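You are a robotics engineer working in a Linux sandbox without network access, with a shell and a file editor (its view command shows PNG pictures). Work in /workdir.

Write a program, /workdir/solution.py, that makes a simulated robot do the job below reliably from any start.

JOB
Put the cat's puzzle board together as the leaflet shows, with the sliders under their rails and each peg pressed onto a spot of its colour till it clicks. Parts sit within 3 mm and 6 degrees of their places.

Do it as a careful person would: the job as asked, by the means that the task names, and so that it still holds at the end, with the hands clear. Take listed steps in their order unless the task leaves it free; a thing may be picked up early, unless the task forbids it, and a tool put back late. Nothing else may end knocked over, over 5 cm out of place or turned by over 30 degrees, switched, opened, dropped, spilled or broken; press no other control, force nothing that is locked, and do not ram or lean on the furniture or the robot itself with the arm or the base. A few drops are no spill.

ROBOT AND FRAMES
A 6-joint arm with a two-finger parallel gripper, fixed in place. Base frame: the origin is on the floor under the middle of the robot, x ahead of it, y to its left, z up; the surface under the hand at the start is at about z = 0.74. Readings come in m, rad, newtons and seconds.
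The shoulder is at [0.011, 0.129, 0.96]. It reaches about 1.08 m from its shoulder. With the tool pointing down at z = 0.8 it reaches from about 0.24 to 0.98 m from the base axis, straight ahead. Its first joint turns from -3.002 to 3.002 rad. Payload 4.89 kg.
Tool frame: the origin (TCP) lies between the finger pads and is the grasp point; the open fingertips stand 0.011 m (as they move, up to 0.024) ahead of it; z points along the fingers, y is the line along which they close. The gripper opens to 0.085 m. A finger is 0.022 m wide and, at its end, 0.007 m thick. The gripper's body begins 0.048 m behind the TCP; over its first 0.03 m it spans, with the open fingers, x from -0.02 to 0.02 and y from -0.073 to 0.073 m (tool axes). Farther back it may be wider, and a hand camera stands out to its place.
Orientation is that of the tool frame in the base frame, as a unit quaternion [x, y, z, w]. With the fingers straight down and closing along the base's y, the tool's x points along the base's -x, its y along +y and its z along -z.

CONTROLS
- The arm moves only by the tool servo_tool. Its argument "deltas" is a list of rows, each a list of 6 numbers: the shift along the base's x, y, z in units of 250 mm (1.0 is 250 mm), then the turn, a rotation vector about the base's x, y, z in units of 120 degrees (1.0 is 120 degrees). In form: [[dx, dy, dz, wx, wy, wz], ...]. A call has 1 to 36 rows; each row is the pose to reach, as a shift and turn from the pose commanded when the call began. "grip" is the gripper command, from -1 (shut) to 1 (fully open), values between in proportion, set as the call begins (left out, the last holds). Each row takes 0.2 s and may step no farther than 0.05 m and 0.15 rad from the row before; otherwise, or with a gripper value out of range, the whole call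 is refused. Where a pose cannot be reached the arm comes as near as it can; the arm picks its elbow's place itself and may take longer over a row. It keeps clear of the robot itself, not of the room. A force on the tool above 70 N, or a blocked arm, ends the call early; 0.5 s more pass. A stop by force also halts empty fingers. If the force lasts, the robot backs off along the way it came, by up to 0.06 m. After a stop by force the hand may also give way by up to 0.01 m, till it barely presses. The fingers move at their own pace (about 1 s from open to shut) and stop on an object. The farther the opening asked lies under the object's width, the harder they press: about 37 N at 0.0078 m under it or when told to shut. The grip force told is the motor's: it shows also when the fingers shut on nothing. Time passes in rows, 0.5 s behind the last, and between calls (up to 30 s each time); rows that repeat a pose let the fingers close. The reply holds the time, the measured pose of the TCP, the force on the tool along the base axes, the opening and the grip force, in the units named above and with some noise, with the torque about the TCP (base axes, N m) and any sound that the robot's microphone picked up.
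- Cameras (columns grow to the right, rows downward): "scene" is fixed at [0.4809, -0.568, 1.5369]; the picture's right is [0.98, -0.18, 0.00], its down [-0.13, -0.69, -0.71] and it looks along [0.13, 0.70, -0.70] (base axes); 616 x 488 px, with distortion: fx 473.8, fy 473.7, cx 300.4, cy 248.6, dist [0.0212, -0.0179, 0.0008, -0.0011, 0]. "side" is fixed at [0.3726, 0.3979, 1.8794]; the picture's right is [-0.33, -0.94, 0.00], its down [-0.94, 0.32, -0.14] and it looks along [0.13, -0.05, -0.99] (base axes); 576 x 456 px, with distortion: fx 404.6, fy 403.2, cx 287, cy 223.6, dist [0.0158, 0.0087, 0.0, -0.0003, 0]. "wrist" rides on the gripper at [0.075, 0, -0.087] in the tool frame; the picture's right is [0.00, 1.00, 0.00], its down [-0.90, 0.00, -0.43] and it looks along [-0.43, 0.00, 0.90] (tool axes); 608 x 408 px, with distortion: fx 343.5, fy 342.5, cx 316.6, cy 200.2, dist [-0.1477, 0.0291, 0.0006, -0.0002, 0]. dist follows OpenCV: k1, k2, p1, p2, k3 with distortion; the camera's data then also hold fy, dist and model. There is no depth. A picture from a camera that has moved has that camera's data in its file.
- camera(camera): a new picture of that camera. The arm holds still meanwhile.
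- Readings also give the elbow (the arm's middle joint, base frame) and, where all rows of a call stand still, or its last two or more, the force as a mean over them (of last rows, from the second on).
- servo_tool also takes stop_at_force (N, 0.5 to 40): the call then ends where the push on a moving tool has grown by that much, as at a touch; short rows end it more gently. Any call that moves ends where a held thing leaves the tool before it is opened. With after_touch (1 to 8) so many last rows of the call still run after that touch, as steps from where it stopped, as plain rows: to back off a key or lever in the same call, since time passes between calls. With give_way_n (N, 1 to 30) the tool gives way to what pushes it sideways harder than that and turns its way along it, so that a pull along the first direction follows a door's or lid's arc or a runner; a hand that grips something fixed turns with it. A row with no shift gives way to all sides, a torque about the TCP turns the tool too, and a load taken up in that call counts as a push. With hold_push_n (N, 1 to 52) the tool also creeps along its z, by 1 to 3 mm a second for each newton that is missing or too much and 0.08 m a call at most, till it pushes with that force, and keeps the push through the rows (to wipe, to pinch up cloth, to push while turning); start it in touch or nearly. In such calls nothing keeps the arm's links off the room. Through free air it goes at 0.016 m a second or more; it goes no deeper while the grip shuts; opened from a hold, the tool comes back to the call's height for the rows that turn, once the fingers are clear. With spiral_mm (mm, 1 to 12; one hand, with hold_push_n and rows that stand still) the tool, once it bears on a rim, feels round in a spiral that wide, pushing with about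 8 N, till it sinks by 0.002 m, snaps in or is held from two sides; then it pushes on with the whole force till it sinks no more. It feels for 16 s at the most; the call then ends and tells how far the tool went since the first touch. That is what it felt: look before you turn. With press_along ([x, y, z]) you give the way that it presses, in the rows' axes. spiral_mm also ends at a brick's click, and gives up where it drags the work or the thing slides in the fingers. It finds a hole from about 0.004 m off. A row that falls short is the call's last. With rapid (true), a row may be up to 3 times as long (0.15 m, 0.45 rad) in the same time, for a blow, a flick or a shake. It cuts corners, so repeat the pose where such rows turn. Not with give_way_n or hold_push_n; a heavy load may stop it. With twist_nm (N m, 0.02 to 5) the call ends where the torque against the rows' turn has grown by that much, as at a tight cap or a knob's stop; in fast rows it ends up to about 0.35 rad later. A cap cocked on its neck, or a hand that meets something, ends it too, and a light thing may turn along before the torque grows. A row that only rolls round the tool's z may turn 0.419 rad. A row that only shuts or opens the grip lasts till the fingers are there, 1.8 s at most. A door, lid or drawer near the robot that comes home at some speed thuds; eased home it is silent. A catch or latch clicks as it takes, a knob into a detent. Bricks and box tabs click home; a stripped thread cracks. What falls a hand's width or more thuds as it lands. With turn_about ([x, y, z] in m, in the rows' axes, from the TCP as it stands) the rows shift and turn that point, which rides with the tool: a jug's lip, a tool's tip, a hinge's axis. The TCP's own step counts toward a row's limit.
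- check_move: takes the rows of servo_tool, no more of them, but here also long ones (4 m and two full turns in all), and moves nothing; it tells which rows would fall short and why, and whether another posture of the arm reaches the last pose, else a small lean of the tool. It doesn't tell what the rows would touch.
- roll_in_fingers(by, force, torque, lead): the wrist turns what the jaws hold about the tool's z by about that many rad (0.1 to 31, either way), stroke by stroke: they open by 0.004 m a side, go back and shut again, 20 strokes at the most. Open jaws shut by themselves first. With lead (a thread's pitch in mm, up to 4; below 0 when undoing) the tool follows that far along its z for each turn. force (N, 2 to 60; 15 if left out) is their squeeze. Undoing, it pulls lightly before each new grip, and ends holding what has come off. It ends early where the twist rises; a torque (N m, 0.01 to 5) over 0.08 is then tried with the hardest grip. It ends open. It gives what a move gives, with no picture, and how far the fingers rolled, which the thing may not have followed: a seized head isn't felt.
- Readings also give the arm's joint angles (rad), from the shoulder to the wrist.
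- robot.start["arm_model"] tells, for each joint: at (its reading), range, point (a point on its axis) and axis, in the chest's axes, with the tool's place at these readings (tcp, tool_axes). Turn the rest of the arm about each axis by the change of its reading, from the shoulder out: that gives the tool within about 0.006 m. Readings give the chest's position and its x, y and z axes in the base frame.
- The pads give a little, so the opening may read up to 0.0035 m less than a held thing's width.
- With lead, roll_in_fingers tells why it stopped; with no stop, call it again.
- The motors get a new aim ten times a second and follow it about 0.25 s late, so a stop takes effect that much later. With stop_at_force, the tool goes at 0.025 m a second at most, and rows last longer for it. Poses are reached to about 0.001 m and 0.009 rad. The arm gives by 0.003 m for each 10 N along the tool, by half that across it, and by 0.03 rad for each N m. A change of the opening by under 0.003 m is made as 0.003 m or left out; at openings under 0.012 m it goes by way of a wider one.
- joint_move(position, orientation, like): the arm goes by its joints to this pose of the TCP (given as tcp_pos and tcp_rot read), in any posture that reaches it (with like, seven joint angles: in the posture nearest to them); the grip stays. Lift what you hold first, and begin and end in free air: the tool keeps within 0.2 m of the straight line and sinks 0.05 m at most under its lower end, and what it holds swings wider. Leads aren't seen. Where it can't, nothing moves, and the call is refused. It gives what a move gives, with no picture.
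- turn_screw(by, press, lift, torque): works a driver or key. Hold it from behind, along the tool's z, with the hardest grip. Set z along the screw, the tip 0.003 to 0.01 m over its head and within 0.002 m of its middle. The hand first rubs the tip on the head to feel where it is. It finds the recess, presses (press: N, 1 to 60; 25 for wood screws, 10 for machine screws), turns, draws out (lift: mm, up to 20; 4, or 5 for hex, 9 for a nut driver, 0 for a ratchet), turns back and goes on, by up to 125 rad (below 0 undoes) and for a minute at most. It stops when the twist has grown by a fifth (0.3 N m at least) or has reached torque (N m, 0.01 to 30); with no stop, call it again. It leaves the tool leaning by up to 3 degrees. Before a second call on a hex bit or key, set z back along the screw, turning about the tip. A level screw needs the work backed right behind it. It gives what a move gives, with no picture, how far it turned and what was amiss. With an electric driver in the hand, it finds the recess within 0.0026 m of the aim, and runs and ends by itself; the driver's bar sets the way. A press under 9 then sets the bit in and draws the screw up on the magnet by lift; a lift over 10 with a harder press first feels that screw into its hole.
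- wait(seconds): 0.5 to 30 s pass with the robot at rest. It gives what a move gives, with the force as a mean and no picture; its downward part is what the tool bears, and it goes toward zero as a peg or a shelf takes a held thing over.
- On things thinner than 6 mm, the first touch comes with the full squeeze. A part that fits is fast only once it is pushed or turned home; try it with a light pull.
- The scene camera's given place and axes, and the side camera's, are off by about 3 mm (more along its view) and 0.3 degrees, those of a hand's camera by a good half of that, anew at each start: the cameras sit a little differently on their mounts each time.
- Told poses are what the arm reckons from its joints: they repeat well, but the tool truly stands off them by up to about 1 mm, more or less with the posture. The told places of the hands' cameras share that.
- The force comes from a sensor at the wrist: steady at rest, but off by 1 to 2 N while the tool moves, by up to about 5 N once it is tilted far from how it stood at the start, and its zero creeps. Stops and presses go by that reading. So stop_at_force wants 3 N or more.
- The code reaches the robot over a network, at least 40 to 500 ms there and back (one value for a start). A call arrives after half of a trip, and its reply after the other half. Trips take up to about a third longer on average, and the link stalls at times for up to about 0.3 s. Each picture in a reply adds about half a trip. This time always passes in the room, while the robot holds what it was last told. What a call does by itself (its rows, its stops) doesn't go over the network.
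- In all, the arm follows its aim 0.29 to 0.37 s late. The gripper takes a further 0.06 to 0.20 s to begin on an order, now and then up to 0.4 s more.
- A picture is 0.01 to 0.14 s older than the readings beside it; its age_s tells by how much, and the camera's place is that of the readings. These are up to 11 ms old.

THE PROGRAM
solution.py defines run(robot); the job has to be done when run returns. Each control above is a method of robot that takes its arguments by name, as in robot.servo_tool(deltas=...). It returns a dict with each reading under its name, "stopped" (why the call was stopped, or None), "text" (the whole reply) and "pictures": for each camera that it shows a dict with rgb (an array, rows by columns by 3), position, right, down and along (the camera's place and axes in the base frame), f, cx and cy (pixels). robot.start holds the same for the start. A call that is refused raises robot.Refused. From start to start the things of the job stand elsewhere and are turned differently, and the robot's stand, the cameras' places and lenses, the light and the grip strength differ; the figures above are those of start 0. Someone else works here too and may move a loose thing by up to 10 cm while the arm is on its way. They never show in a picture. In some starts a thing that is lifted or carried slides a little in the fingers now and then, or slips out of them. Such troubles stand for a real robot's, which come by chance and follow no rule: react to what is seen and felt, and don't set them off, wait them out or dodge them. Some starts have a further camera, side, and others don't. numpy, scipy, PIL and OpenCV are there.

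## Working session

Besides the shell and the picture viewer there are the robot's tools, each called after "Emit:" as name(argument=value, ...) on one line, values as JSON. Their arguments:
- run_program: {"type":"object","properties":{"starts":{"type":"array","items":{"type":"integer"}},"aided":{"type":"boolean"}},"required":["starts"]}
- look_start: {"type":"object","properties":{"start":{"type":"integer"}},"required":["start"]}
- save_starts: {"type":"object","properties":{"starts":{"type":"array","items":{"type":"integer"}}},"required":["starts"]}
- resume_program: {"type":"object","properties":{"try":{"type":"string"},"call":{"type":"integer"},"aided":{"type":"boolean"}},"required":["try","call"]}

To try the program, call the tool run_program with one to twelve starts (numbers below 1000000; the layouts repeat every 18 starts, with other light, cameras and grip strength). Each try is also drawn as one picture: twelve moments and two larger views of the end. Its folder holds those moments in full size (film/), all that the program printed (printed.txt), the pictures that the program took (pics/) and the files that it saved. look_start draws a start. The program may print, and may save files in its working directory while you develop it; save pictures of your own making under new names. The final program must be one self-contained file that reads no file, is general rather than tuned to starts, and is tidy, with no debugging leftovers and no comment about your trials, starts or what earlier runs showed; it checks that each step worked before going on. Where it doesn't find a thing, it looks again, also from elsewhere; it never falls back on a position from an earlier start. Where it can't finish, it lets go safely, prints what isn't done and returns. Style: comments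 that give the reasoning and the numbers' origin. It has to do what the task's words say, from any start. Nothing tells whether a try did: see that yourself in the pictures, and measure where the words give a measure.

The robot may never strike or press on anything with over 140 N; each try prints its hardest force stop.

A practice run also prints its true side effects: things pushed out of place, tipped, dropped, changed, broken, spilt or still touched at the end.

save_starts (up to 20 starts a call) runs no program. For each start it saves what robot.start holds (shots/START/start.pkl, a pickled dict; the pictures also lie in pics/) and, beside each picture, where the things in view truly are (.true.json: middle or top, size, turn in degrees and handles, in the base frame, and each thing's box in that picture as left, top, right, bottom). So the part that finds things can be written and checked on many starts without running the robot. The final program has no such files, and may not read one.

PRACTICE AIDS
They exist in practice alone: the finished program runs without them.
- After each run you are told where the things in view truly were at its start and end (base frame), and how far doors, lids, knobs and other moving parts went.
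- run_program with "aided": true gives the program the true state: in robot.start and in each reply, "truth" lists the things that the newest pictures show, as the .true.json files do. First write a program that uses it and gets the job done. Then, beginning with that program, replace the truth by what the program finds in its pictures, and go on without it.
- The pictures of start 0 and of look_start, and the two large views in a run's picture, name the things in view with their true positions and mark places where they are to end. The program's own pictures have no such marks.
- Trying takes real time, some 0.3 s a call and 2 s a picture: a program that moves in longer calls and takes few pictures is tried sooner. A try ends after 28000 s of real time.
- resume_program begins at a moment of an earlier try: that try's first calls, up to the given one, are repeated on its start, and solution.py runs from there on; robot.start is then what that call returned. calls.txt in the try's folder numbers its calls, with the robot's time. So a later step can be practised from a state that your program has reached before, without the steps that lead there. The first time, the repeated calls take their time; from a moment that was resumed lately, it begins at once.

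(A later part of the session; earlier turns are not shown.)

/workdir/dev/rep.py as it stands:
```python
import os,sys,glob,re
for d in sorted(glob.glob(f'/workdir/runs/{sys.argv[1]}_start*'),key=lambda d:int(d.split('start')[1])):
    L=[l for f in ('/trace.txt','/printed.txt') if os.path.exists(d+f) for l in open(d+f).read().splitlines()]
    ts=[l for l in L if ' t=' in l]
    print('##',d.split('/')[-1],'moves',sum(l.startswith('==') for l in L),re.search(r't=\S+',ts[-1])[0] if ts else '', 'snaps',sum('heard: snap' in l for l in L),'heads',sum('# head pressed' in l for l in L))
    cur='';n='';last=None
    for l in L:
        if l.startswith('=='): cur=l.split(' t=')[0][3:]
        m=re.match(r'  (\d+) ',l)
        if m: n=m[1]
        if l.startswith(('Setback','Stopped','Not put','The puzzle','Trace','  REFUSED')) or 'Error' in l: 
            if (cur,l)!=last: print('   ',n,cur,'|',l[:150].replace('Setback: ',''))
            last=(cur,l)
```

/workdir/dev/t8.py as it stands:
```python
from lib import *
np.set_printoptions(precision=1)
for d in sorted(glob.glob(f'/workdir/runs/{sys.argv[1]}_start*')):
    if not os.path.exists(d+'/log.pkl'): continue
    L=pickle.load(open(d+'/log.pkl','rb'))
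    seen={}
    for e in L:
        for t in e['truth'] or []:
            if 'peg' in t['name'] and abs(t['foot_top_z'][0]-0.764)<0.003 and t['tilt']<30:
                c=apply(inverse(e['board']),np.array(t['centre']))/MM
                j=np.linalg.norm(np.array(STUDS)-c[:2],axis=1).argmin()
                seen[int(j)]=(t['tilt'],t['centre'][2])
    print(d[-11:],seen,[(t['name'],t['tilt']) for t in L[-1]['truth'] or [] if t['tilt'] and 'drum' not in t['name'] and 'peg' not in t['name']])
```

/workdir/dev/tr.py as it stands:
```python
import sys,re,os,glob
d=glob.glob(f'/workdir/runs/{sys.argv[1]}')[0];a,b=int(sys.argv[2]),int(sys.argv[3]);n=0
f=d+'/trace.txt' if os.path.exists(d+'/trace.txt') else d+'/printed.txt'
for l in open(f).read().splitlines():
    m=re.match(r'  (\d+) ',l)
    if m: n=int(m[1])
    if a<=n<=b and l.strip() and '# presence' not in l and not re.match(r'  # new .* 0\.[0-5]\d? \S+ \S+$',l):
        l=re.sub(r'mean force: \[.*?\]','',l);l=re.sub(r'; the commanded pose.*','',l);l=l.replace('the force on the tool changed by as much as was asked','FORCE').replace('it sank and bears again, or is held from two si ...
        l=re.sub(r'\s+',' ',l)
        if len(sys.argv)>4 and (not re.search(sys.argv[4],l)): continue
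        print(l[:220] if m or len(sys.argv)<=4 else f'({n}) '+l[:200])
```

Emit:
run_program(starts=[22,23,24,26,27,28,32,34,35,36,38,43], aided=true)

```text
start 22: the program ran to its end; ended at 1141 s after 629 calls; force stops 0; side effects: none; picture: runs/015_start22/film.png
truly, at the start (base frame, m): puzzle board middle [0.686, -0.153, 0.758], turned -173.0 degrees; red slider middle [0.722, -0.556, 0.753], turned 112.0 degrees; yellow slider middle [0.589, -0.572, 0.753], turned 167.0 degrees; blue slider middle [0.687, -0.429, 0.753], turned -69.0 degrees; stop pin middle [0.576, -0.307, 0.761], turned 130.0 degrees; notched upright middle [0.569, 0.137, 0.782], turned 151.0 degrees; notched upright middle [0.487, -0.026, 0.782], turned -18.0 degrees; notched upright middle [0.822, 0.193, 0.782], turned -29.0 degrees; green treat drum middle [0.864, 0.069, 0.759], turned 8.0 degrees; purple treat drum middle [0.716, 0.047, 0.759], turned -4.0 degrees; treat cup middle [0.585, 0.046, 0.758], turned -94.0 degrees; cup cover middle [0.503, -0.375, 0.755], turned -82.0 degrees; treat cup middle [0.619, 0.208, 0.758], turned -72.0 degrees; cup cover middle [0.651, -0.344, 0.755], turned -125.0 degrees; tall orange peg middle [0.576, -0.506, 0.75], turned -14.0 degrees; short teal peg middle [0.891, -0.509, 0.75], turned 122.0 degrees
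truly, at the end (base frame, m): puzzle board middle [0.684, -0.155, 0.758], turned -173.0 degrees; red slider middle [0.778, -0.08, 0.777], turned -173.0 degrees; yellow slider middle [0.728, -0.086, 0.777], turned -173.0 degrees; blue slider middle [0.678, -0.092, 0.777], turned 8.0 degrees; stop pin middle [0.629, -0.098, 0.768], turned 151.0 degrees; notched upright middle [0.656, -0.223, 0.789], turned -173.0 degrees; notched upright middle [0.819, -0.204, 0.789], turned 7.0 degrees; notched upright middle [0.738, -0.213, 0.789], turned -173.0 degrees; green treat drum middle [0.778, -0.208, 0.82], turned 7.0 degrees; purple treat drum middle [0.696, -0.219, 0.819], turned 7.0 degrees; treat cup middle [0.574, -0.232, 0.765], turned -114.0 degrees; cup cover middle [0.566, -0.168, 0.791], turned -61.0 degrees; treat cup middle [0.566, -0.168, 0.765], turned -110.0 degrees; cup cover middle [0.574, -0.232, 0.791], turned -118.0 degrees; tall orange peg middle [0.745, -0.15, 0.793], turned 141.0 degrees; short teal peg middle [0.782, -0.146, 0.781], turned -157.0 degrees
The puzzle is put together.

start 23: the program ran to its end; ended at 1184 s after 705 calls; force stops 1, the hardest at 70 N; side effects: none; picture: runs/015_start23/film.png
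truly, at the start (base frame, m): puzzle board middle [0.824, 0.171, 0.758], turned -94.0 degrees; red slider middle [0.911, -0.336, 0.753], turned -116.0 degrees; yellow slider middle [0.677, -0.057, 0.753], turned -18.0 degrees; blue slider middle [0.811, -0.241, 0.753], turned -102.0 degrees; stop pin middle [0.634, 0.209, 0.761], turned 89.0 degrees; notched upright middle [0.913, 0.569, 0.782], turned 122.0 degrees; notched upright middle [0.78, 0.441, 0.782], turned -124.0 degrees; notched upright middle [0.735, 0.524, 0.782], turned -155.0 degrees; green treat drum middle [0.702, 0.604, 0.759], turned 32.0 degrees; purple treat drum middle [0.988, 0.471, 0.759], turned -120.0 degrees; treat cup middle [0.643, 0.363, 0.758], turned -87.0 degrees; cup cover middle [0.66, 0.139, 0.755], turned 151.0 degrees; treat cup middle [0.713, 0.45, 0.758], turned -20.0 degrees; cup cover middle [1.002, -0.128, 0.755], turned -76.0 degrees; tall orange peg middle [0.994, 0.117, 0.75], turned -49.0 degrees; short teal peg middle [0.826, -0.343, 0.75], turned 88.0 degrees
truly, at the end (base frame, m): puzzle board middle [0.823, 0.172, 0.758], turned -94.0 degrees; red slider middle [0.767, 0.279, 0.777], turned -95.0 degrees; yellow slider middle [0.764, 0.228, 0.777], turned -94.0 degrees; blue slider middle [0.76, 0.178, 0.777], turned -94.0 degrees; stop pin middle [0.756, 0.129, 0.768], turned 84.0 degrees; notched upright middle [0.89, 0.213, 0.789], turned 86.0 degrees; notched upright middle [0.897, 0.295, 0.789], turned -94.0 degrees; notched upright middle [0.884, 0.132, 0.789], turned 85.0 degrees; green treat drum middle [0.894, 0.253, 0.819], turned 85.0 degrees; purple treat drum middle [0.887, 0.171, 0.819], turned -95.0 degrees; treat cup middle [0.812, 0.054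, 0.765], turned -106.0 degrees; cup cover middle [0.876, 0.048, 0.791], turned 146.0 degrees; treat cup middle [0.876, 0.049, 0.765], turned -54.0 degrees; cup cover middle [0.812, 0.053, 0.791], turned -66.0 degrees; tall orange peg middle [0.836, 0.307, 0.793], turned -108.0 degrees; short teal peg middle [0.827, 0.196, 0.781], turned 9.0 degrees
The puzzle is put together.

start 24: the program ran to its end; ended at 1301 s after 665 calls; force stops 0; side effects: none; picture: runs/015_start24/film.png
truly, at the start (base frame, m): puzzle board middle [0.74, 0.05, 0.758], turned -90.0 degrees; red slider middle [0.594, -0.448, 0.753], turned -37.0 degrees; yellow slider middle [0.565, -0.152, 0.753], turned 79.0 degrees; blue slider middle [0.699, -0.391, 0.753], turned -145.0 degrees; stop pin middle [0.664, -0.152, 0.761], turned 146.0 degrees; notched upright middle [0.595, 0.131, 0.782], turned -63.0 degrees; notched upright middle [0.584, 0.372, 0.782], turned 79.0 degrees; notched upright middle [0.675, 0.463, 0.782], turned 68.0 degrees; green treat drum middle [0.762, 0.511, 0.759], turned -89.0 degrees; purple treat drum middle [0.559, -0.011, 0.759], turned 35.0 degrees; treat cup middle [0.566, 0.262, 0.758], turned -167.0 degrees; cup cover middle [0.619, -0.31, 0.755], turned -30.0 degrees; treat cup middle [0.697, 0.3, 0.758], turned -20.0 degrees; cup cover middle [1.045, -0.235, 0.755], turned 149.0 degrees; tall orange peg middle [0.748, -0.278, 0.75], turned -4.0 degrees; short teal peg middle [0.523, -0.218, 0.75], turned 95.0 degrees
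truly, at the end (base frame, m): puzzle board middle [0.741, 0.052, 0.758], turned -90.0 degrees; red slider middle [0.678, 0.157, 0.777], turned -90.0 degrees; yellow slider middle [0.677, 0.106, 0.777], turned 90.0 degrees; blue slider middle [0.678, 0.055, 0.777], turned -90.0 degrees; stop pin middle [0.677, 0.004, 0.768], turned 161.0 degrees; notched upright middle [0.805, 0.18, 0.789], turned -90.0 degrees; notched upright middle [0.805, 0.098, 0.789], turned 90.0 degrees; notched upright middle [0.805, 0.016, 0.789], turned 90.0 degrees; green treat drum middle [0.805, 0.139, 0.82], turned -90.0 degrees; purple treat drum middle [0.805, 0.058, 0.82], turned -90.0 degrees; treat cup middle [0.74, -0.065, 0.765], turned 163.0 degrees; cup cover middle [0.804, -0.065, 0.791], turned -1.0 degrees; treat cup middle [0.803, -0.065, 0.765], turned -50.0 degrees; cup cover middle [0.74, -0.065, 0.791], turned 120.0 degrees; tall orange peg middle [0.743, 0.039, 0.793], turned 86.0 degrees; short teal peg middle [0.743, 0.076, 0.781], turned 0.0 degrees
The puzzle is put together.

start 26: the program ran to its end; ended at 992 s after 595 calls; force stops 0; side effects: none; picture: runs/015_start26/film.png
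truly, at the start (base frame, m): puzzle board middle [0.849, 0.035, 0.758], turned -94.0 degrees; red slider middle [0.752, -0.304, 0.753], turned -113.0 degrees; yellow slider middle [0.587, -0.382, 0.753], turned 120.0 degrees; blue slider middle [0.669, -0.35, 0.753], turned 165.0 degrees; stop pin middle [0.614, -0.081, 0.761], turned -91.0 degrees; notched upright middle [0.678, 0.2, 0.782], turned 61.0 degrees; notched upright middle [0.959, 0.455, 0.782], turned -8.0 degrees; notched upright middle [0.903, 0.325, 0.782], turned 50.0 degrees; green treat drum middle [0.686, 0.451, 0.759], turned 60.0 degrees; purple treat drum middle [0.878, 0.417, 0.759], turned 83.0 degrees; treat cup middle [0.57, 0.162, 0.758], turned -167.0 degrees; cup cover middle [0.832, -0.238, 0.755], turned 57.0 degrees; treat cup middle [0.768, 0.348, 0.758], turned -167.0 degrees; cup cover middle [1.026, -0.228, 0.755], turned -155.0 degrees; tall orange peg middle [0.678, -0.107, 0.75], turned -156.0 degrees; short teal peg middle [0.747, -0.184, 0.75], turned -54.0 degrees
truly, at the end (base frame, m): puzzle board middle [0.846, 0.036, 0.758], turned -94.0 degrees; red slider middle [0.79, 0.143, 0.777], turned -95.0 degrees; yellow slider middle [0.786, 0.093, 0.777], turned 86.0 degrees; blue slider middle [0.783, 0.042, 0.777], turned -94.0 degrees; stop pin middle [0.779, -0.007, 0.768], turned -81.0 degrees; notched upright middle [0.92, 0.159, 0.789], turned 86.0 degrees; notched upright middle [0.907, -0.005, 0.789], turned -94.0 degrees; notched upright middle [0.913, 0.077, 0.789], turned 86.0 degrees; green treat drum middle [0.917, 0.117, 0.819], turned 86.0 degrees; purple treat drum middle [0.911, 0.036, 0.82], turned -94.0 degrees; treat cup middle [0.835, -0.082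, 0.765], turned 174.0 degrees; cup cover middle [0.899, -0.087, 0.791], turned 67.0 degrees; treat cup middle [0.898, -0.086, 0.765], turned 161.0 degrees; cup cover middle [0.836, -0.082, 0.791], turned -159.0 degrees; tall orange peg middle [0.858, 0.171, 0.793], turned 57.0 degrees; short teal peg middle [0.856, 0.134, 0.781], turned 146.0 degrees
The puzzle is put together.

start 27: the program ran to its end; ended at 1278 s after 727 calls; force stops 0; side effects: none; picture: runs/015_start27/film.png
truly, at the start (base frame, m): puzzle board middle [0.838, 0.084, 0.758], turned -89.0 degrees; red slider middle [1.044, -0.3, 0.753], turned 95.0 degrees; yellow slider middle [0.764, -0.404, 0.753], turned 171.0 degrees; blue slider middle [0.975, -0.371, 0.753], turned -18.0 degrees; stop pin middle [0.637, 0.163, 0.761], turned -179.0 degrees; notched upright middle [0.766, 0.322, 0.782], turned 30.0 degrees; notched upright middle [0.974, 0.092, 0.782], turned 178.0 degrees; notched upright middle [0.972, 0.281, 0.782], turned -54.0 degrees; green treat drum middle [0.668, 0.384, 0.759], turned 107.0 degrees; purple treat drum middle [0.694, 0.544, 0.759], turned -35.0 degrees; treat cup middle [0.949, 0.346, 0.758], turned 79.0 degrees; cup cover middle [0.835, -0.238, 0.755], turned -121.0 degrees; treat cup middle [0.669, 0.221, 0.758], turned 151.0 degrees; cup cover middle [0.655, 0.087, 0.755], turned -116.0 degrees; tall orange peg middle [0.746, -0.319, 0.75], turned 76.0 degrees; short teal peg middle [0.779, -0.156, 0.75], turned 50.0 degrees
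truly, at the end (base frame, m): puzzle board middle [0.837, 0.083, 0.758], turned -89.0 degrees; red slider middle [0.771, 0.185, 0.777], turned 91.0 degrees; yellow slider middle [0.772, 0.134, 0.777], turned -89.0 degrees; blue slider middle [0.772, 0.084, 0.777], turned 90.0 degrees; stop pin middle [0.773, 0.034, 0.768], turned 166.0 degrees; notched upright middle [0.766, 0.322, 0.782], turned 30.0 degrees; notched upright middle [0.739, -0.17, 0.782], turned 180.0 degrees; notched upright middle [0.972, 0.281, 0.782], turned -54.0 degrees; green treat drum middle [0.668, 0.384, 0.759], turned 107.0 degrees; purple treat drum middle [0.694, 0.544, 0.759], turned -35.0 degrees; treat cup middle [0.949, 0.346, 0.758], turned 79.0 degrees; cup cover middle [0.835, -0.238, 0.755], turned -121.0 degrees; treat cup middle [0.669, 0.221, 0.758], turned 151.0 degrees; cup cover middle [0.655, 0.087, 0.755], turned -116.0 degrees; tall orange peg middle [0.838, 0.144, 0.793], turned -104.0 degrees; short teal peg middle [0.838, 0.181, 0.781], turned -178.0 degrees
Stopped: too many setbacks
Not put in: orange peg, upright, upright, upright, purple drum, green drum, cup, cup, cover, cover

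start 28: the program ran to its end; ended at 947 s after 551 calls; force stops 0; side effects: cpuz peg3 on the floor; picture: runs/015_start28/film.png
truly, at the start (base frame, m): puzzle board middle [0.79, 0.0, 0.758], turned -90.0 degrees; red slider middle [0.833, -0.507, 0.753], turned -101.0 degrees; yellow slider middle [0.615, -0.212, 0.753], turned -72.0 degrees; blue slider middle [1.039, -0.406, 0.753], turned -120.0 degrees; stop pin middle [0.819, -0.201, 0.761], turned -172.0 degrees; notched upright middle [0.581, 0.077, 0.782], turned -59.0 degrees; notched upright middle [0.868, 0.221, 0.782], turned -129.0 degrees; notched upright middle [0.804, 0.301, 0.782], turned -36.0 degrees; green treat drum middle [0.988, 0.317, 0.759], turned 35.0 degrees; purple treat drum middle [0.725, 0.226, 0.759], turned -20.0 degrees; treat cup middle [0.62, 0.163, 0.758], turned -177.0 degrees; cup cover middle [0.879, -0.319, 0.755], turned 15.0 degrees; treat cup middle [0.625, 0.347, 0.758], turned -27.0 degrees; cup cover middle [0.716, -0.238, 0.755], turned -89.0 degrees; tall orange peg middle [0.931, -0.127, 0.75], turned -86.0 degrees; short teal peg middle [0.605, -0.125, 0.75], turned -124.0 degrees
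truly, at the end (base frame, m): puzzle board middle [0.79, 0.001, 0.758], turned -90.0 degrees; red slider middle [0.726, 0.104, 0.777], turned -90.0 degrees; yellow slider middle [0.725, 0.054, 0.777], turned -90.0 degrees; blue slider middle [0.726, 0.003, 0.777], turned -90.0 degrees; stop pin middle [0.726, -0.048, 0.768], turned -156.0 degrees; notched upright middle [0.581, 0.077, 0.782], turned -59.0 degrees; notched upright middle [0.868, 0.221, 0.782], turned -129.0 degrees; notched upright middle [0.804, 0.301, 0.782], turned -36.0 degrees; green treat drum middle [0.988, 0.317, 0.759], turned 35.0 degrees; purple treat drum middle [0.725, 0.226, 0.759], turned -20.0 degrees; treat cup middle [0.62, 0.163, 0.758], turned -177.0 degrees; cup cover middle [0.879, -0.319, 0.755], turned 15.0 degrees; treat cup middle [0.625, 0.347, 0.758], turned -27.0 degrees; cup cover middle [0.716, -0.238, 0.755], turned -89.0 degrees; tall orange peg middle [0.931, -0.127, 0.75], turned -86.0 degrees; short teal peg middle [0.792, 0.025, 0.781], turned 10.0 degrees
Stopped: too many setbacks
Not put in: teal peg, orange peg, orange peg, orange peg, upright, upright, upright, purple drum, green drum, cup, cup, cover, cover

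start 32: the program ran to its end; ended at 1421 s after 717 calls; force stops 0; side effects: none; picture: runs/015_start32/film.png
truly, at the start (base frame, m): puzzle board middle [0.841, 0.075, 0.758], turned -91.0 degrees; red slider middle [0.932, -0.367, 0.753], turned -16.0 degrees; yellow slider middle [0.677, -0.308, 0.753], turned -133.0 degrees; blue slider middle [0.674, -0.398, 0.753], turned 52.0 degrees; stop pin middle [0.821, -0.131, 0.761], turned 81.0 degrees; notched upright middle [1.013, 0.344, 0.782], turned -78.0 degrees; notched upright middle [0.653, 0.267, 0.782], turned 115.0 degrees; notched upright middle [0.783, 0.352, 0.782], turned -96.0 degrees; green treat drum middle [0.753, 0.524, 0.759], turned 154.0 degrees; purple treat drum middle [0.67, -0.07, 0.759], turned -154.0 degrees; treat cup middle [0.685, 0.119, 0.758], turned 58.0 degrees; cup cover middle [0.888, -0.153, 0.755], turned 10.0 degrees; treat cup middle [0.683, 0.392, 0.758], turned 62.0 degrees; cup cover middle [0.772, -0.267, 0.755], turned 18.0 degrees; tall orange peg middle [0.983, -0.034, 0.75], turned 125.0 degrees; short teal peg middle [1.099, -0.216, 0.75], turned 21.0 degrees
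truly, at the end (base frame, m): puzzle board middle [0.839, 0.076, 0.758], turned -91.0 degrees; red slider middle [0.777, 0.181, 0.777], turned 90.0 degrees; yellow slider middle [0.776, 0.13, 0.777], turned -91.0 degrees; blue slider middle [0.776, 0.08, 0.777], turned 89.0 degrees; stop pin middle [0.774, 0.028, 0.768], turned 81.0 degrees; notched upright middle [0.904, 0.121, 0.789], turned -91.0 degrees; notched upright middle [0.904, 0.203, 0.789], turned 89.0 degrees; notched upright middle [0.903, 0.039, 0.789], turned -91.0 degrees; green treat drum middle [0.904, 0.162, 0.82], turned -91.0 degrees; purple treat drum middle [0.903, 0.081, 0.819], turned 89.0 degrees; treat cup middle [0.9, -0.043, 0.765], turned 41.0 degrees; cup cover middle [0.9, -0.042, 0.791], turned 10.0 degrees; treat cup middle [0.836, -0.041, 0.765], turned 31.0 degrees; cup cover middle [0.837, -0.041, 0.791], turned 32.0 degrees; tall orange peg middle [0.843, 0.211, 0.793], turned 3.0 degrees; short teal peg middle [0.841, 0.1, 0.781], turned -158.0 degrees
The puzzle is put together.

start 34: the program ran to its end; ended at 1032 s after 612 calls; force stops 0; side effects: none; picture: runs/015_start34/film.png
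truly, at the start (base frame, m): puzzle board middle [0.766, 0.045, 0.758], turned 1.0 degrees; red slider middle [0.655, -0.271, 0.753], turned -162.0 degrees; yellow slider middle [0.673, -0.442, 0.753], turned -68.0 degrees; blue slider middle [0.845, -0.413, 0.753], turned 127.0 degrees; stop pin middle [0.868, -0.342, 0.761], turned 70.0 degrees; notched upright middle [0.889, 0.415, 0.782], turned -27.0 degrees; notched upright middle [0.859, 0.255, 0.782], turned 92.0 degrees; notched upright middle [0.656, 0.379, 0.782], turned 105.0 degrees; green treat drum middle [0.793, 0.4, 0.759], turned -10.0 degrees; purple treat drum middle [0.746, 0.212, 0.759], turned -26.0 degrees; treat cup middle [0.632, 0.239, 0.758], turned 26.0 degrees; cup cover middle [1.013, -0.303, 0.755], turned 150.0 degrees; treat cup middle [0.767, 0.297, 0.758], turned 169.0 degrees; cup cover middle [0.738, -0.241, 0.755], turned -101.0 degrees; tall orange peg middle [0.689, -0.15, 0.75], turned -30.0 degrees; short teal peg middle [0.917, -0.326, 0.75], turned 61.0 degrees
truly, at the end (base frame, m): puzzle board middle [0.765, 0.045, 0.758], turned 1.0 degrees; red slider middle [0.664, -0.021, 0.777], turned -180.0 degrees; yellow slider middle [0.715, -0.021, 0.777], turned 2.0 degrees; blue slider middle [0.765, -0.019, 0.777], turned -178.0 degrees; stop pin middle [0.814, -0.018, 0.768], turned 86.0 degrees; notched upright middle [0.799, 0.109, 0.79], turned -179.0 degrees; notched upright middle [0.636, 0.106, 0.789], turned 1.0 degrees; notched upright middle [0.718, 0.108, 0.789], turned 1.0 degrees; green treat drum middle [0.677, 0.107, 0.819], turned 1.0 degrees; purple treat drum middle [0.759, 0.109, 0.819], turned 1.0 degrees; treat cup middle [0.882, 0.109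, 0.765], turned 13.0 degrees; cup cover middle [0.884, 0.046, 0.791], turned 151.0 degrees; treat cup middle [0.884, 0.046, 0.765], turned 111.0 degrees; cup cover middle [0.882, 0.109, 0.791], turned -69.0 degrees; tall orange peg middle [0.63, 0.044, 0.793], turned 166.0 degrees; short teal peg middle [0.815, 0.048, 0.781], turned -25.0 degrees
The puzzle is put together.

start 35: the program ran to its end; ended at 977 s after 589 calls; force stops 0; side effects: none; picture: runs/015_start35/film.png
truly, at the start (base frame, m): puzzle board middle [0.672, 0.011, 0.758], turned -100.0 degrees; red slider middle [0.572, -0.602, 0.753], turned -9.0 degrees; yellow slider middle [0.481, -0.232, 0.753], turned 71.0 degrees; blue slider middle [0.827, -0.325, 0.753], turned 94.0 degrees; stop pin middle [0.743, -0.351, 0.761], turned 134.0 degrees; notched upright middle [0.614, 0.228, 0.782], turned 100.0 degrees; notched upright middle [0.676, 0.351, 0.782], turned -57.0 degrees; notched upright middle [0.897, 0.373, 0.782], turned 5.0 degrees; green treat drum middle [0.89, 0.156, 0.759], turned 45.0 degrees; purple treat drum middle [0.494, 0.11, 0.759], turned 113.0 degrees; treat cup middle [0.551, 0.338, 0.758], turned -81.0 degrees; cup cover middle [0.708, -0.269, 0.755], turned -127.0 degrees; treat cup middle [0.545, 0.247, 0.758], turned -97.0 degrees; cup cover middle [0.644, -0.444, 0.755], turned 104.0 degrees; tall orange peg middle [0.624, -0.24, 0.75], turned -30.0 degrees; short teal peg middle [0.831, -0.429, 0.75], turned -167.0 degrees
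truly, at the end (base frame, m): puzzle board middle [0.672, 0.013, 0.758], turned -100.0 degrees; red slider middle [0.628, 0.125, 0.777], turned 80.0 degrees; yellow slider middle [0.619, 0.076, 0.777], turned 80.0 degrees; blue slider middle [0.61, 0.026, 0.777], turned 79.0 degrees; stop pin middle [0.601, -0.023, 0.768], turned 154.0 degrees; notched upright middle [0.758, 0.127, 0.789], turned 80.0 degrees; notched upright middle [0.744, 0.047, 0.789], turned -100.0 degrees; notched upright middle [0.729, -0.034, 0.789], turned -100.0 degrees; green treat drum middle [0.75, 0.087, 0.819], turned 80.0 degrees; purple treat drum middle [0.735, 0.006, 0.819], turned 79.0 degrees; treat cup middle [0.65, -0.102, 0.765], turned -123.0 degrees; cup cover middle [0.712, -0.113, 0.791], turned -123.0 degrees; treat cup middle [0.713, -0.113, 0.765], turned -137.0 degrees; cup cover middle [0.65, -0.103, 0.791], turned 124.0 degrees; tall orange peg middle [0.698, 0.145, 0.793], turned -132.0 degrees; short teal peg middle [0.665, -0.037, 0.781], turned -96.0 degrees
The puzzle is put together.

start 36: the program ran to its end; ended at 1153 s after 607 calls; force stops 0; side effects: none; picture: runs/015_start36/film.png
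truly, at the start (base frame, m): puzzle board middle [0.756, 0.275, 0.758], turned 95.0 degrees; red slider middle [0.635, -0.235, 0.753], turned 100.0 degrees; yellow slider middle [0.592, -0.073, 0.753], turned -174.0 degrees; blue slider middle [0.534, 0.01, 0.753], turned 111.0 degrees; stop pin middle [0.561, 0.211, 0.761], turned -42.0 degrees; notched upright middle [0.777, 0.518, 0.782], turned 13.0 degrees; notched upright middle [0.833, 0.574, 0.782], turned -147.0 degrees; notched upright middle [0.681, 0.526, 0.782], turned -60.0 degrees; green treat drum middle [0.6, 0.543, 0.759], turned -66.0 degrees; purple treat drum middle [0.668, 0.645, 0.759], turned -11.0 degrees; treat cup middle [0.589, 0.363, 0.758], turned -66.0 degrees; cup cover middle [0.681, -0.024, 0.755], turned -8.0 degrees; treat cup middle [0.511, 0.659, 0.758], turned -171.0 degrees; cup cover middle [0.556, 0.115, 0.755], turned -109.0 degrees; tall orange peg middle [0.824, 0.049, 0.75], turned -28.0 degrees; short teal peg middle [0.777, -0.183, 0.75], turned -145.0 degrees
truly, at the end (base frame, m): puzzle board middle [0.755, 0.274, 0.758], turned 95.0 degrees; red slider middle [0.828, 0.177, 0.777], turned 95.0 degrees; yellow slider middle [0.823, 0.227, 0.777], turned -85.0 degrees; blue slider middle [0.819, 0.277, 0.777], turned 95.0 degrees; stop pin middle [0.815, 0.327, 0.768], turned -38.0 degrees; notched upright middle [0.703, 0.141, 0.789], turned -85.0 degrees; notched upright middle [0.688, 0.304, 0.789], turned -85.0 degrees; notched upright middle [0.695, 0.222, 0.789], turned -85.0 degrees; green treat drum middle [0.7, 0.181, 0.819], turned 95.0 degrees; purple treat drum middle [0.692, 0.262, 0.819], turned 95.0 degrees; treat cup middle [0.684, 0.386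, 0.765], turned -60.0 degrees; cup cover middle [0.747, 0.391, 0.791], turned 28.0 degrees; treat cup middle [0.747, 0.391, 0.765], turned 164.0 degrees; cup cover middle [0.683, 0.386, 0.791], turned -89.0 degrees; tall orange peg middle [0.759, 0.213, 0.793], turned -105.0 degrees; short teal peg middle [0.749, 0.324, 0.781], turned 65.0 degrees
The puzzle is put together.

start 38: the program ran to its end; ended at 1214 s after 597 calls; force stops 0; side effects: none; picture: runs/015_start38/film.png
truly, at the start (base frame, m): puzzle board middle [0.82, 0.062, 0.758], turned -91.0 degrees; red slider middle [0.777, -0.257, 0.753], turned 59.0 degrees; yellow slider middle [0.699, -0.19, 0.753], turned -97.0 degrees; blue slider middle [0.704, -0.464, 0.753], turned 59.0 degrees; stop pin middle [0.93, -0.215, 0.761], turned -120.0 degrees; notched upright middle [0.647, 0.291, 0.782], turned -87.0 degrees; notched upright middle [0.938, 0.305, 0.782], turned -64.0 degrees; notched upright middle [1.023, 0.248, 0.782], turned 118.0 degrees; green treat drum middle [0.841, 0.345, 0.759], turned 30.0 degrees; purple treat drum middle [0.645, 0.056, 0.759], turned -119.0 degrees; treat cup middle [0.903, 0.446, 0.758], turned -178.0 degrees; cup cover middle [0.8, -0.161, 0.755], turned -128.0 degrees; treat cup middle [0.672, 0.437, 0.758], turned 175.0 degrees; cup cover middle [0.871, -0.512, 0.755], turned 176.0 degrees; tall orange peg middle [0.995, -0.057, 0.75], turned -51.0 degrees; short teal peg middle [0.657, -0.288, 0.75], turned -125.0 degrees
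truly, at the end (base frame, m): puzzle board middle [0.82, 0.063, 0.758], turned -91.0 degrees; red slider middle [0.757, 0.168, 0.777], turned 89.0 degrees; yellow slider middle [0.757, 0.117, 0.777], turned -91.0 degrees; blue slider middle [0.755, 0.066, 0.777], turned 89.0 degrees; stop pin middle [0.755, 0.016, 0.768], turned -119.0 degrees; notched upright middle [0.883, 0.026, 0.789], turned -91.0 degrees; notched upright middle [0.885, 0.19, 0.789], turned -91.0 degrees; notched upright middle [0.884, 0.108, 0.789], turned 89.0 degrees; green treat drum middle [0.884, 0.15, 0.819], turned 89.0 degrees; purple treat drum middle [0.883, 0.067, 0.82], turned 89.0 degrees; treat cup middle [0.88, -0.055, 0.765], turned 152.0 degrees; cup cover middle [0.88, -0.055, 0.791], turned -129.0 degrees; treat cup middle [0.817, -0.054, 0.765], turned 130.0 degrees; cup cover middle [0.817, -0.054, 0.791], turned -170.0 degrees; tall orange peg middle [0.823, 0.198, 0.793], turned -94.0 degrees; short teal peg middle [0.821, 0.013, 0.781], turned -80.0 degrees
The puzzle is put together.

start 43: the program ran to its end; ended at 1081 s after 623 calls; force stops 0; side effects: none; picture: runs/015_start43/film.png
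truly, at the start (base frame, m): puzzle board middle [0.853, 0.006, 0.758], turned -89.0 degrees; red slider middle [0.648, -0.333, 0.753], turned 13.0 degrees; yellow slider middle [0.647, -0.246, 0.753], turned -139.0 degrees; blue slider middle [0.731, -0.268, 0.753], turned 162.0 degrees; stop pin middle [0.691, 0.042, 0.761], turned -69.0 degrees; notched upright middle [0.821, 0.351, 0.782], turned 165.0 degrees; notched upright middle [0.79, 0.477, 0.782], turned -129.0 degrees; notched upright middle [0.941, 0.373, 0.782], turned -50.0 degrees; green treat drum middle [0.742, 0.24, 0.759], turned -74.0 degrees; purple treat drum middle [0.962, 0.284, 0.759], turned -87.0 degrees; treat cup middle [0.657, 0.331, 0.758], turned -144.0 degrees; cup cover middle [0.825, -0.235, 0.755], turned 33.0 degrees; treat cup middle [0.707, 0.435, 0.758], turned -88.0 degrees; cup cover middle [0.691, -0.108, 0.755], turned -46.0 degrees; tall orange peg middle [0.943, -0.304, 0.75], turned 4.0 degrees; short teal peg middle [0.743, -0.343, 0.75], turned 117.0 degrees
truly, at the end (base frame, m): puzzle board middle [0.85, 0.007, 0.758], turned -89.0 degrees; red slider middle [0.785, 0.109, 0.777], turned 91.0 degrees; yellow slider middle [0.786, 0.058, 0.777], turned -89.0 degrees; blue slider middle [0.787, 0.008, 0.777], turned 91.0 degrees; stop pin middle [0.788, -0.043, 0.768], turned -68.0 degrees; notched upright middle [0.911, 0.136, 0.789], turned 91.0 degrees; notched upright middle [0.915, -0.028, 0.789], turned -89.0 degrees; notched upright middle [0.913, 0.054, 0.789], turned -89.0 degrees; green treat drum middle [0.912, 0.096, 0.819], turned -89.0 degrees; purple treat drum middle [0.913, 0.014, 0.819], turned -89.0 degrees; treat cup middle [0.915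, -0.11, 0.765], turned -172.0 degrees; cup cover middle [0.916, -0.109, 0.791], turned 49.0 degrees; treat cup middle [0.851, -0.111, 0.765], turned -132.0 degrees; cup cover middle [0.851, -0.111, 0.791], turned -45.0 degrees; tall orange peg middle [0.851, 0.068, 0.793], turned 140.0 degrees; short teal peg middle [0.852, 0.031, 0.781], turned -42.0 degrees
The puzzle is put together.
```

```bash
cd /workdir; python dev/rep.py 015 | cut -c1-130; python dev/t8.py 015
```

```text
## 015_start22 moves 30 t=1140.8 snaps 6 heads 0
    423 upright | the upright doesn't find its way in
    428 upright | the upright is fast to the board
    448 upright | the jaws didn't get the upright
    463 upright | the upright is no longer where it was
    629 cover | The puzzle is put together.
## 015_start23 moves 33 t=1183.6 snaps 6 heads 2
    41 red slider | the red slider doesn't sit in its place
    116 blue slider | the blue slider doesn't sit in its place
    455 upright | stopped in row 7: the held thing left the tool; the commanded pose is now the measured one
    705 cover | The puzzle is put together.
## 015_start24 moves 33 t=1301.2 snaps 6 heads 0
    356 orange peg | stopped in row 13: the held thing left the tool; the commanded pose is now the measured one
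    393 orange peg | stopped in row 18: the held thing left the tool; the commanded pose is now the measured one
    665 cover | The puzzle is put together.
## 015_start26 moves 29 t=991.8 snaps 6 heads 0
    595 cover | The puzzle is put together.
## 015_start27 moves 20 t=1278.2 snaps 5 heads 0
    81 yellow slider | the yellow slider doesn't sit in its place
    295 orange peg | stopped in row 2: the held thing left the tool; the commanded pose is now the measured one
    408 orange peg | the jaws didn't get the orange peg
    435 orange peg | no orange peg can be found
    726 orange peg | Stopped: too many setbacks
    727 orange peg | Not put in: orange peg, upright, upright, upright, purple drum, green drum, cup, cup, cover, cover
    727 orange peg | Stopped: too many setbacks
    727 orange peg | Not put in: orange peg, upright, upright, upright, purple drum, green drum, cup, cup, cover, cover
## 015_start28 moves 14 t=947.3 snaps 2 heads 0
    116 stop pin | the stop pin has slipped out
    248 teal peg | stopped in row 9: the held thing left the tool; the commanded pose is now the measured one
    286 teal peg | stopped in row 6: the held thing left the tool; the commanded pose is now the measured one
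    312 teal peg | no teal peg can be found
    550 teal peg | Stopped: too many setbacks
    551 teal peg | Not put in: teal peg, orange peg, orange peg, orange peg, upright, upright, upright, purple drum, green drum, c
    551 teal peg | Stopped: too many setbacks
    551 teal peg | Not put in: teal peg, orange peg, orange peg, orange peg, upright, upright, upright, purple drum, green drum, c
## 015_start32 moves 36 t=1420.7 snaps 6 heads 0
    27 red slider | the jaws didn't get the red slider
    278 teal peg | stopped in row 6: the held thing left the tool; the commanded pose is now the measured one
    461 orange peg | stopped in row 2: the held thing left the tool; the commanded pose is now the measured one
    717 cover | The puzzle is put together.
## 015_start34 moves 29 t=1031.9 snaps 6 heads 0
    42 red slider | the red slider doesn't sit in its place
    81 yellow slider | the jaws didn't get the yellow slider
    612 cover | The puzzle is put together.
## 015_start35 moves 28 t=976.6 snaps 6 heads 0
    42 red slider | the red slider doesn't sit in its place
    589 cover | The puzzle is put together.
## 015_start36 moves 30 t=1152.6 snaps 6 heads 0
    607 cover | The puzzle is put together.
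## 015_start38 moves 29 t=1214.2 snaps 6 heads 0
    28 red slider | the jaws didn't get the red slider
    597 cover | The puzzle is put together.
## 015_start43 moves 31 t=1080.5 snaps 6 heads 0
    27 red slider | the jaws didn't get the red slider
    623 cover | The puzzle is put together.
015_start22 {1: (0, 0.781), 2: (0, 0.793)} []
015_start23 {3: (0, 0.781), 0: (0, 0.793)} []
015_start24 {3: (0, 0.781), 4: (0, 0.793)} []
015_start26 {1: (0, 0.781), 0: (0, 0.793)} []
015_start27 {1: (1, 0.781), 2: (0, 0.793)} []
015_start28 {3: (1, 0.781)} []
015_start32 {3: (0, 0.781), 0: (0, 0.793)} []
015_start34 {5: (0, 0.781), 0: (0, 0.793)} []
015_start35 {5: (0, 0.781), 0: (0, 0.793)} []
015_start36 {5: (0, 0.781), 2: (0, 0.793)} []
015_start38 {5: (0, 0.781), 0: (0, 0.793)} []
015_start43 {3: (0, 0.781), 2: (0, 0.793)} []
```

```bash
cd /workdir; python dev/tr.py 015_start28 226 312 | cut -c1-210 | grep -v 'grip: 1.0\|picture$\|judge .* slider\|judge stop\|# board'; echo ======; python dev/tr.py 015_start27 392 436 | cut -c1-210 | grep -v 'grip: 1.0\|picture$\|judge .* slider\|judge stop\|# board'
```

```text
 226 t=394.2 rows 2 p=[ 769.4 -465.1 838.6] F=[0.5, 0.7, 0.6] o=84.7/0.0 
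 # pick teal peg d=[-0.2 -0.6 -0. ] r=[-0.1 -0. -0.4]
 228 t=396.2 rows 1 {grip: -0.25} p=[ 769.4 -465.1 838.8] F=[0.6, 0.7, 0.8] o=32.3/0.1 
 229 t=397.4 rows 2 p=[ 769.4 -465.2 791. ] F=[0.6, 0.7, 0.9] o=32.3/0.0 
 230 t=399.0 rows 5 {saf: 7} p=[ 769. -466.1 769.5] F=[0.0, 0.2, 0.6] o=32.3/0.0 
 231 t=400.3 rows 1 {grip: -1.0} p=[ 769.1 -466.1 769.5] F=[0.0, 0.4, 0.9] o=22.0/42.7 
 232 t=401.5 rows 2 p=[ 769.1 -465.9 801.4] F=[0.5, 0.3, 0.0] o=22.0/42.9 
 233 t=405.6 rows 17 p=[ 633.9 -482. 804.4] F=[0.8, 0.8, 0.2] o=22.0/43.0 
 234 t=406.7 rows 2 p=[ 633.7 -481.8 799.9] F=[0.3, 0.7, 1.0] o=22.0/42.7 
 # TRUE held teal peg d=[162.3 502.8 0.6] in tool [240.8 470.3 -0.6] tilt 1 for 100
 236 t=409.2 rows 8 {saf: 5} p=[ 634.1 -481.8 769.4] F=[0.3, 0.0, 1.2] o=22.0/42.2 row 8: FORCE
 # down d=[ 0.1 0.2 -0.1] r=[-0. 0. 0.]
 237 t=410.5 rows 1 {grip: -0.2} p=[ 634.1 -481.8 769.4] F=[0.2, 0.6, 0.4] o=34.6/0.1 
 238 t=411.6 rows 2 p=[ 634. -481.9 794.5] F=[0.7, 0.5, -0.1] o=34.6/0.0 
== teal peg t=411.6 call 238 cost 3.5 w 22 tilt 50>50 last False at [ 642. -490. 753.]
 239 t=414.3 rows 3 p=[ 633.7 -481.5 863.4] F=[0.5, 0.7, 0.4] o=34.6/0.0 
 241 t=419.1 rows 3 p=[ 584.1 -431.8 810.1] F=[0.4, 0.7, 0.6] o=85.1/0.1 
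 # pick teal peg d=[-3.1 -1.2 -0. ] r=[ 0.5 -0.5 -4. ]
 243 t=421.7 rows 1 {grip: -0.25} p=[ 584.1 -431.8 810.2] F=[0.5, 0.7, 0.3] o=31.5/0.1 
 244 t=422.9 rows 2 p=[ 618.9 -470.3 787.1] F=[0.2, 1.0, 0.4] o=31.5/0.1 
 245 t=424.6 rows 5 {saf: 7} p=[ 618.4 -471.1 766. ] F=[0.8, 0.6, 0.7] o=31.5/0.0 
 246 t=426.1 rows 1 {grip: -1.0} p=[ 618.6 -471. 765. ] F=[0.6, 0.3, 0.9] o=21.7/42.4 
 247 t=427.2 rows 2 p=[ 618.5 -470.9 796.7] F=[0.8, 0.6, -0.7] o=21.7/42.6 
 248 t=429.6 rows 21 p=[ 630.9 -471.8 809.9] F=[0.8, 1.5, 1.2] o=0.0/34.8 row 9: the held thing left the tool
Setback: row 9: the held thing left the tool
 249 t=431.3 rows 5 p=[ 631. -471.8 910.2] F=[1.1, 1.5, 0.5] o=0.0/34.0 
 # new teal peg at [ 542. -443.1 752.9] tilt 100 0.9 0.97 1.0
== teal peg t=455.5 call 262 cost 5.4 w 22 tilt 50>50 last False at [ 542. -443. 753.]
 264 t=463.3 rows 3 p=[ 592.6 -462.8 809.9] F=[0.7, 1.2, 0.5] o=85.1/0.0 
 # pick teal peg d=[ 0.5 -0.1 -0. ] r=[ 0.1 -0. 0.5]
 266 t=465.3 rows 1 {grip: -0.25} p=[ 592.5 -462.7 809.9] F=[1.1, 1.6, 0.3] o=32.3/0.1 
 267 t=466.6 rows 3 p=[ 567.3 -456.8 787.7] F=[0.8, 0.9, 0.8] o=32.3/0.1 
 268 t=468.3 rows 5 {saf: 7} p=[ 567.9 -456. 765.1] F=[0.8, 1.2, 1.0] o=32.3/0.1 
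 269 t=469.8 rows 1 {grip: -1.0} p=[ 567.9 -456.1 765.1] F=[0.8, 1.3, 1.6] o=21.7/42.9 
 270 t=470.9 rows 2 p=[ 567.8 -456.2 797.5] F=[0.9, 1.3, 0.2] o=21.7/42.1 
 271 t=476.0 rows 22 p=[ 613.9 -461.8 803.7] F=[0.5, 0.9, 0.3] o=21.7/42.6 
 272 t=477.1 rows 2 p=[ 614.7 -462.4 795.8] F=[0.8, 0.8, 0.5] o=21.7/43.0 
 # TRUE held teal peg d=[165.3 499.4 -5.9] in tool [ 156.3 470. -177.2] tilt 1 for 0
 274 t=480.1 rows 8 {saf: 5} p=[ 614.4 -462.3 766.3] F=[0.7, 0.8, 1.2] o=21.7/43.2 row 8: FORCE
 # down d=[ 0.4 -0.3 0.4] r=[-0. -0. -0.]
 275 t=481.4 rows 1 {grip: -0.21} p=[ 614.4 -462.3 766.2] F=[0.5, 0.7, 0.4] o=33.4/0.1 
 276 t=482.6 rows 2 p=[ 614.2 -462.3 790.7] F=[0.7, 0.6, -0.3] o=33.4/0.1 
== teal peg t=482.6 call 276 cost 0.3 w 22 tilt 0>0 last True at [ 626. -474. 740.]
 277 t=484.4 rows 3 p=[ 613.6 -461.9 863.6] F=[0.6, 0.9, 0.0] o=33.4/0.1 
 279 t=489.0 rows 2 p=[ 625.5 -474.3 842.4] F=[0.3, 0.5, 0.7] o=85.1/0.0 
 # pick teal peg d=[ 0.8 0.1 -0. ] r=[0. 0. 0.]
 281 t=490.9 rows 1 {grip: -0.25} p=[ 625.6 -474.1 842.5] F=[0.2, 0.4, 0.8] o=32.3/0.1 
 282 t=492.1 rows 2 p=[ 627.2 -473.7 798.3] F=[0.5, 0.7, 0.7] o=32.3/0.1 
 283 t=493.9 rows 6 {saf: 7} p=[ 626.4 -474.5 772.4] F=[0.5, 0.6, 0.8] o=32.3/0.0 
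 284 t=495.4 rows 1 {grip: -1.0} p=[ 627.1 -473.6 772.5] F=[0.7, 0.6, 0.6] o=21.7/43.0 
 285 t=496.6 rows 2 p=[ 626.7 -473.6 804.5] F=[0.7, 0.6, 0.2] o=21.7/43.2 
 286 t=498.3 rows 13 p=[ 695.6 -296.6 829.4] F=[0.2, 0.3, 0.3] o=0.0/34.1 heard: thud | row 6: the held thing left the tool
Setback: row 6: the held thing left the tool
 287 t=500.0 rows 5 p=[ 695.4 -296.7 929.6] F=[0.3, 0.8, 0.2] o=0.0/34.5 heard: thud
 300 t=522.9 rows 7 p=[ 669. -239.4 1079.2] F=[0.2, 0.4, 0.2] o=85.1/0.1 
 # new upright at [ 956.2 -630.1 767.5] tilt 95 0.65 0.96 1.0
 # new upright at [ 944.7 -637.3 761. ] tilt 91 0.71 0.84 1.0
Setback: no teal peg can be found
======
 392 t=683.7 rows 1 {grip: -1.0} p=[970. 91.2 796.6] F=[-0.4, 0.0, 1.3] o=44.0/40.4 
 393 t=684.9 rows 2 p=[970.3 91.3 850.2] F=[0.2, 0.1, -0.3] o=44.0/41.0 
 394 t=687.6 rows 10 p=[ 735. -170.3 833.7] F=[-0.2, -0.2, 0.8] o=44.0/40.6 
 395 t=688.8 rows 2 p=[ 735.7 -170.2 826.5] F=[-0.2, 0.4, 0.1] o=44.0/40.2 
 # TRUE held upright d=[1.3 0.2 0.6] in tool [-1.4 0.2 -0.4] tilt 0 for 0
 397 t=691.8 rows 14 {saf: 5} p=[ 735.7 -170.2 796.4] F=[-0.8, -0.5, 1.8] o=44.0/40.9 row 9: FORCE
 # down d=[-0.3 -0.2 -0.2] r=[0. 0. 0.]
 398 t=693.1 rows 1 {grip: 0.32} p=[ 735.7 -170.2 796.4] F=[-0.4, -0.3, 1.3] o=55.6/0.1 
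 399 t=694.2 rows 2 p=[ 735.7 -170.2 821.3] F=[-0.3, 0.4, 0.3] o=55.6/0.0 
== orange peg t=694.2 call 399 cost 7.4 w 59 tilt 37>5 last False at [1010. -10. 752.]
 400 t=696.7 rows 2 p=[ 735.5 -169.8 864.9] F=[-0.3, 0.2, -0.1] o=55.6/0.1 
 402 t=700.8 rows 3 p=[954.4 19.7 822.2] F=[-0.7, -0.3, 1.2] o=85.2/0.1 
 # pick orange peg d=[-0.9 -0.1 -0. ] r=[ 0. -0. -0.1]
 404 t=702.4 rows 1 {grip: 0.62} p=[954.4 19.7 822.5] F=[-0.8, 0.0, 1.3] o=69.2/0.1 
 405 t=703.6 rows 2 p=[995.7 19.1 784.7] F=[-0.8, 0.3, 0.9] o=69.2/0.0 
 406 t=705.1 rows 4 {saf: 7} p=[996.3 19.7 767.2] F=[-0.7, 0.2, 1.4] o=69.2/0.1 
 407 t=708.7 rows 1 {grip: -1.0} p=[995.4 17.7 772.8] F=[-4.2, -4.3, 11.7] o=0.0/8.1 
 408 t=711.2 rows 1 {grip: 0.62} p=[995.5 17.8 772.5] F=[0.5, 0.2, 0.6] o=69.2/0.1 
Setback: the jaws didnt get the orange peg
 409 t=713.0 rows 5 p=[995.5 19.4 867.1] F=[-0.6, 0.1, 1.0] o=69.2/0.0 
 410 t=713.9 rows 1 p=[995.7 17.9 872.4] F=[-0.1, 0.7, 0.9] o=69.2/0.0 
 # gone orange peg at [1009. -9.8 751.8] tilt 94 0.82
 423 t=738.1 rows 8 p=[ 897.4 68.9 1079.1] F=[0.5, -0.2, -0.3] o=85.2/0.0 
Setback: no orange peg can be found
 436 t=756.9 rows 1 p=[ 891.1 -125.4 1079.7] F=[0.1, 0.7, 0.5] o=85.2/0.0 
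```

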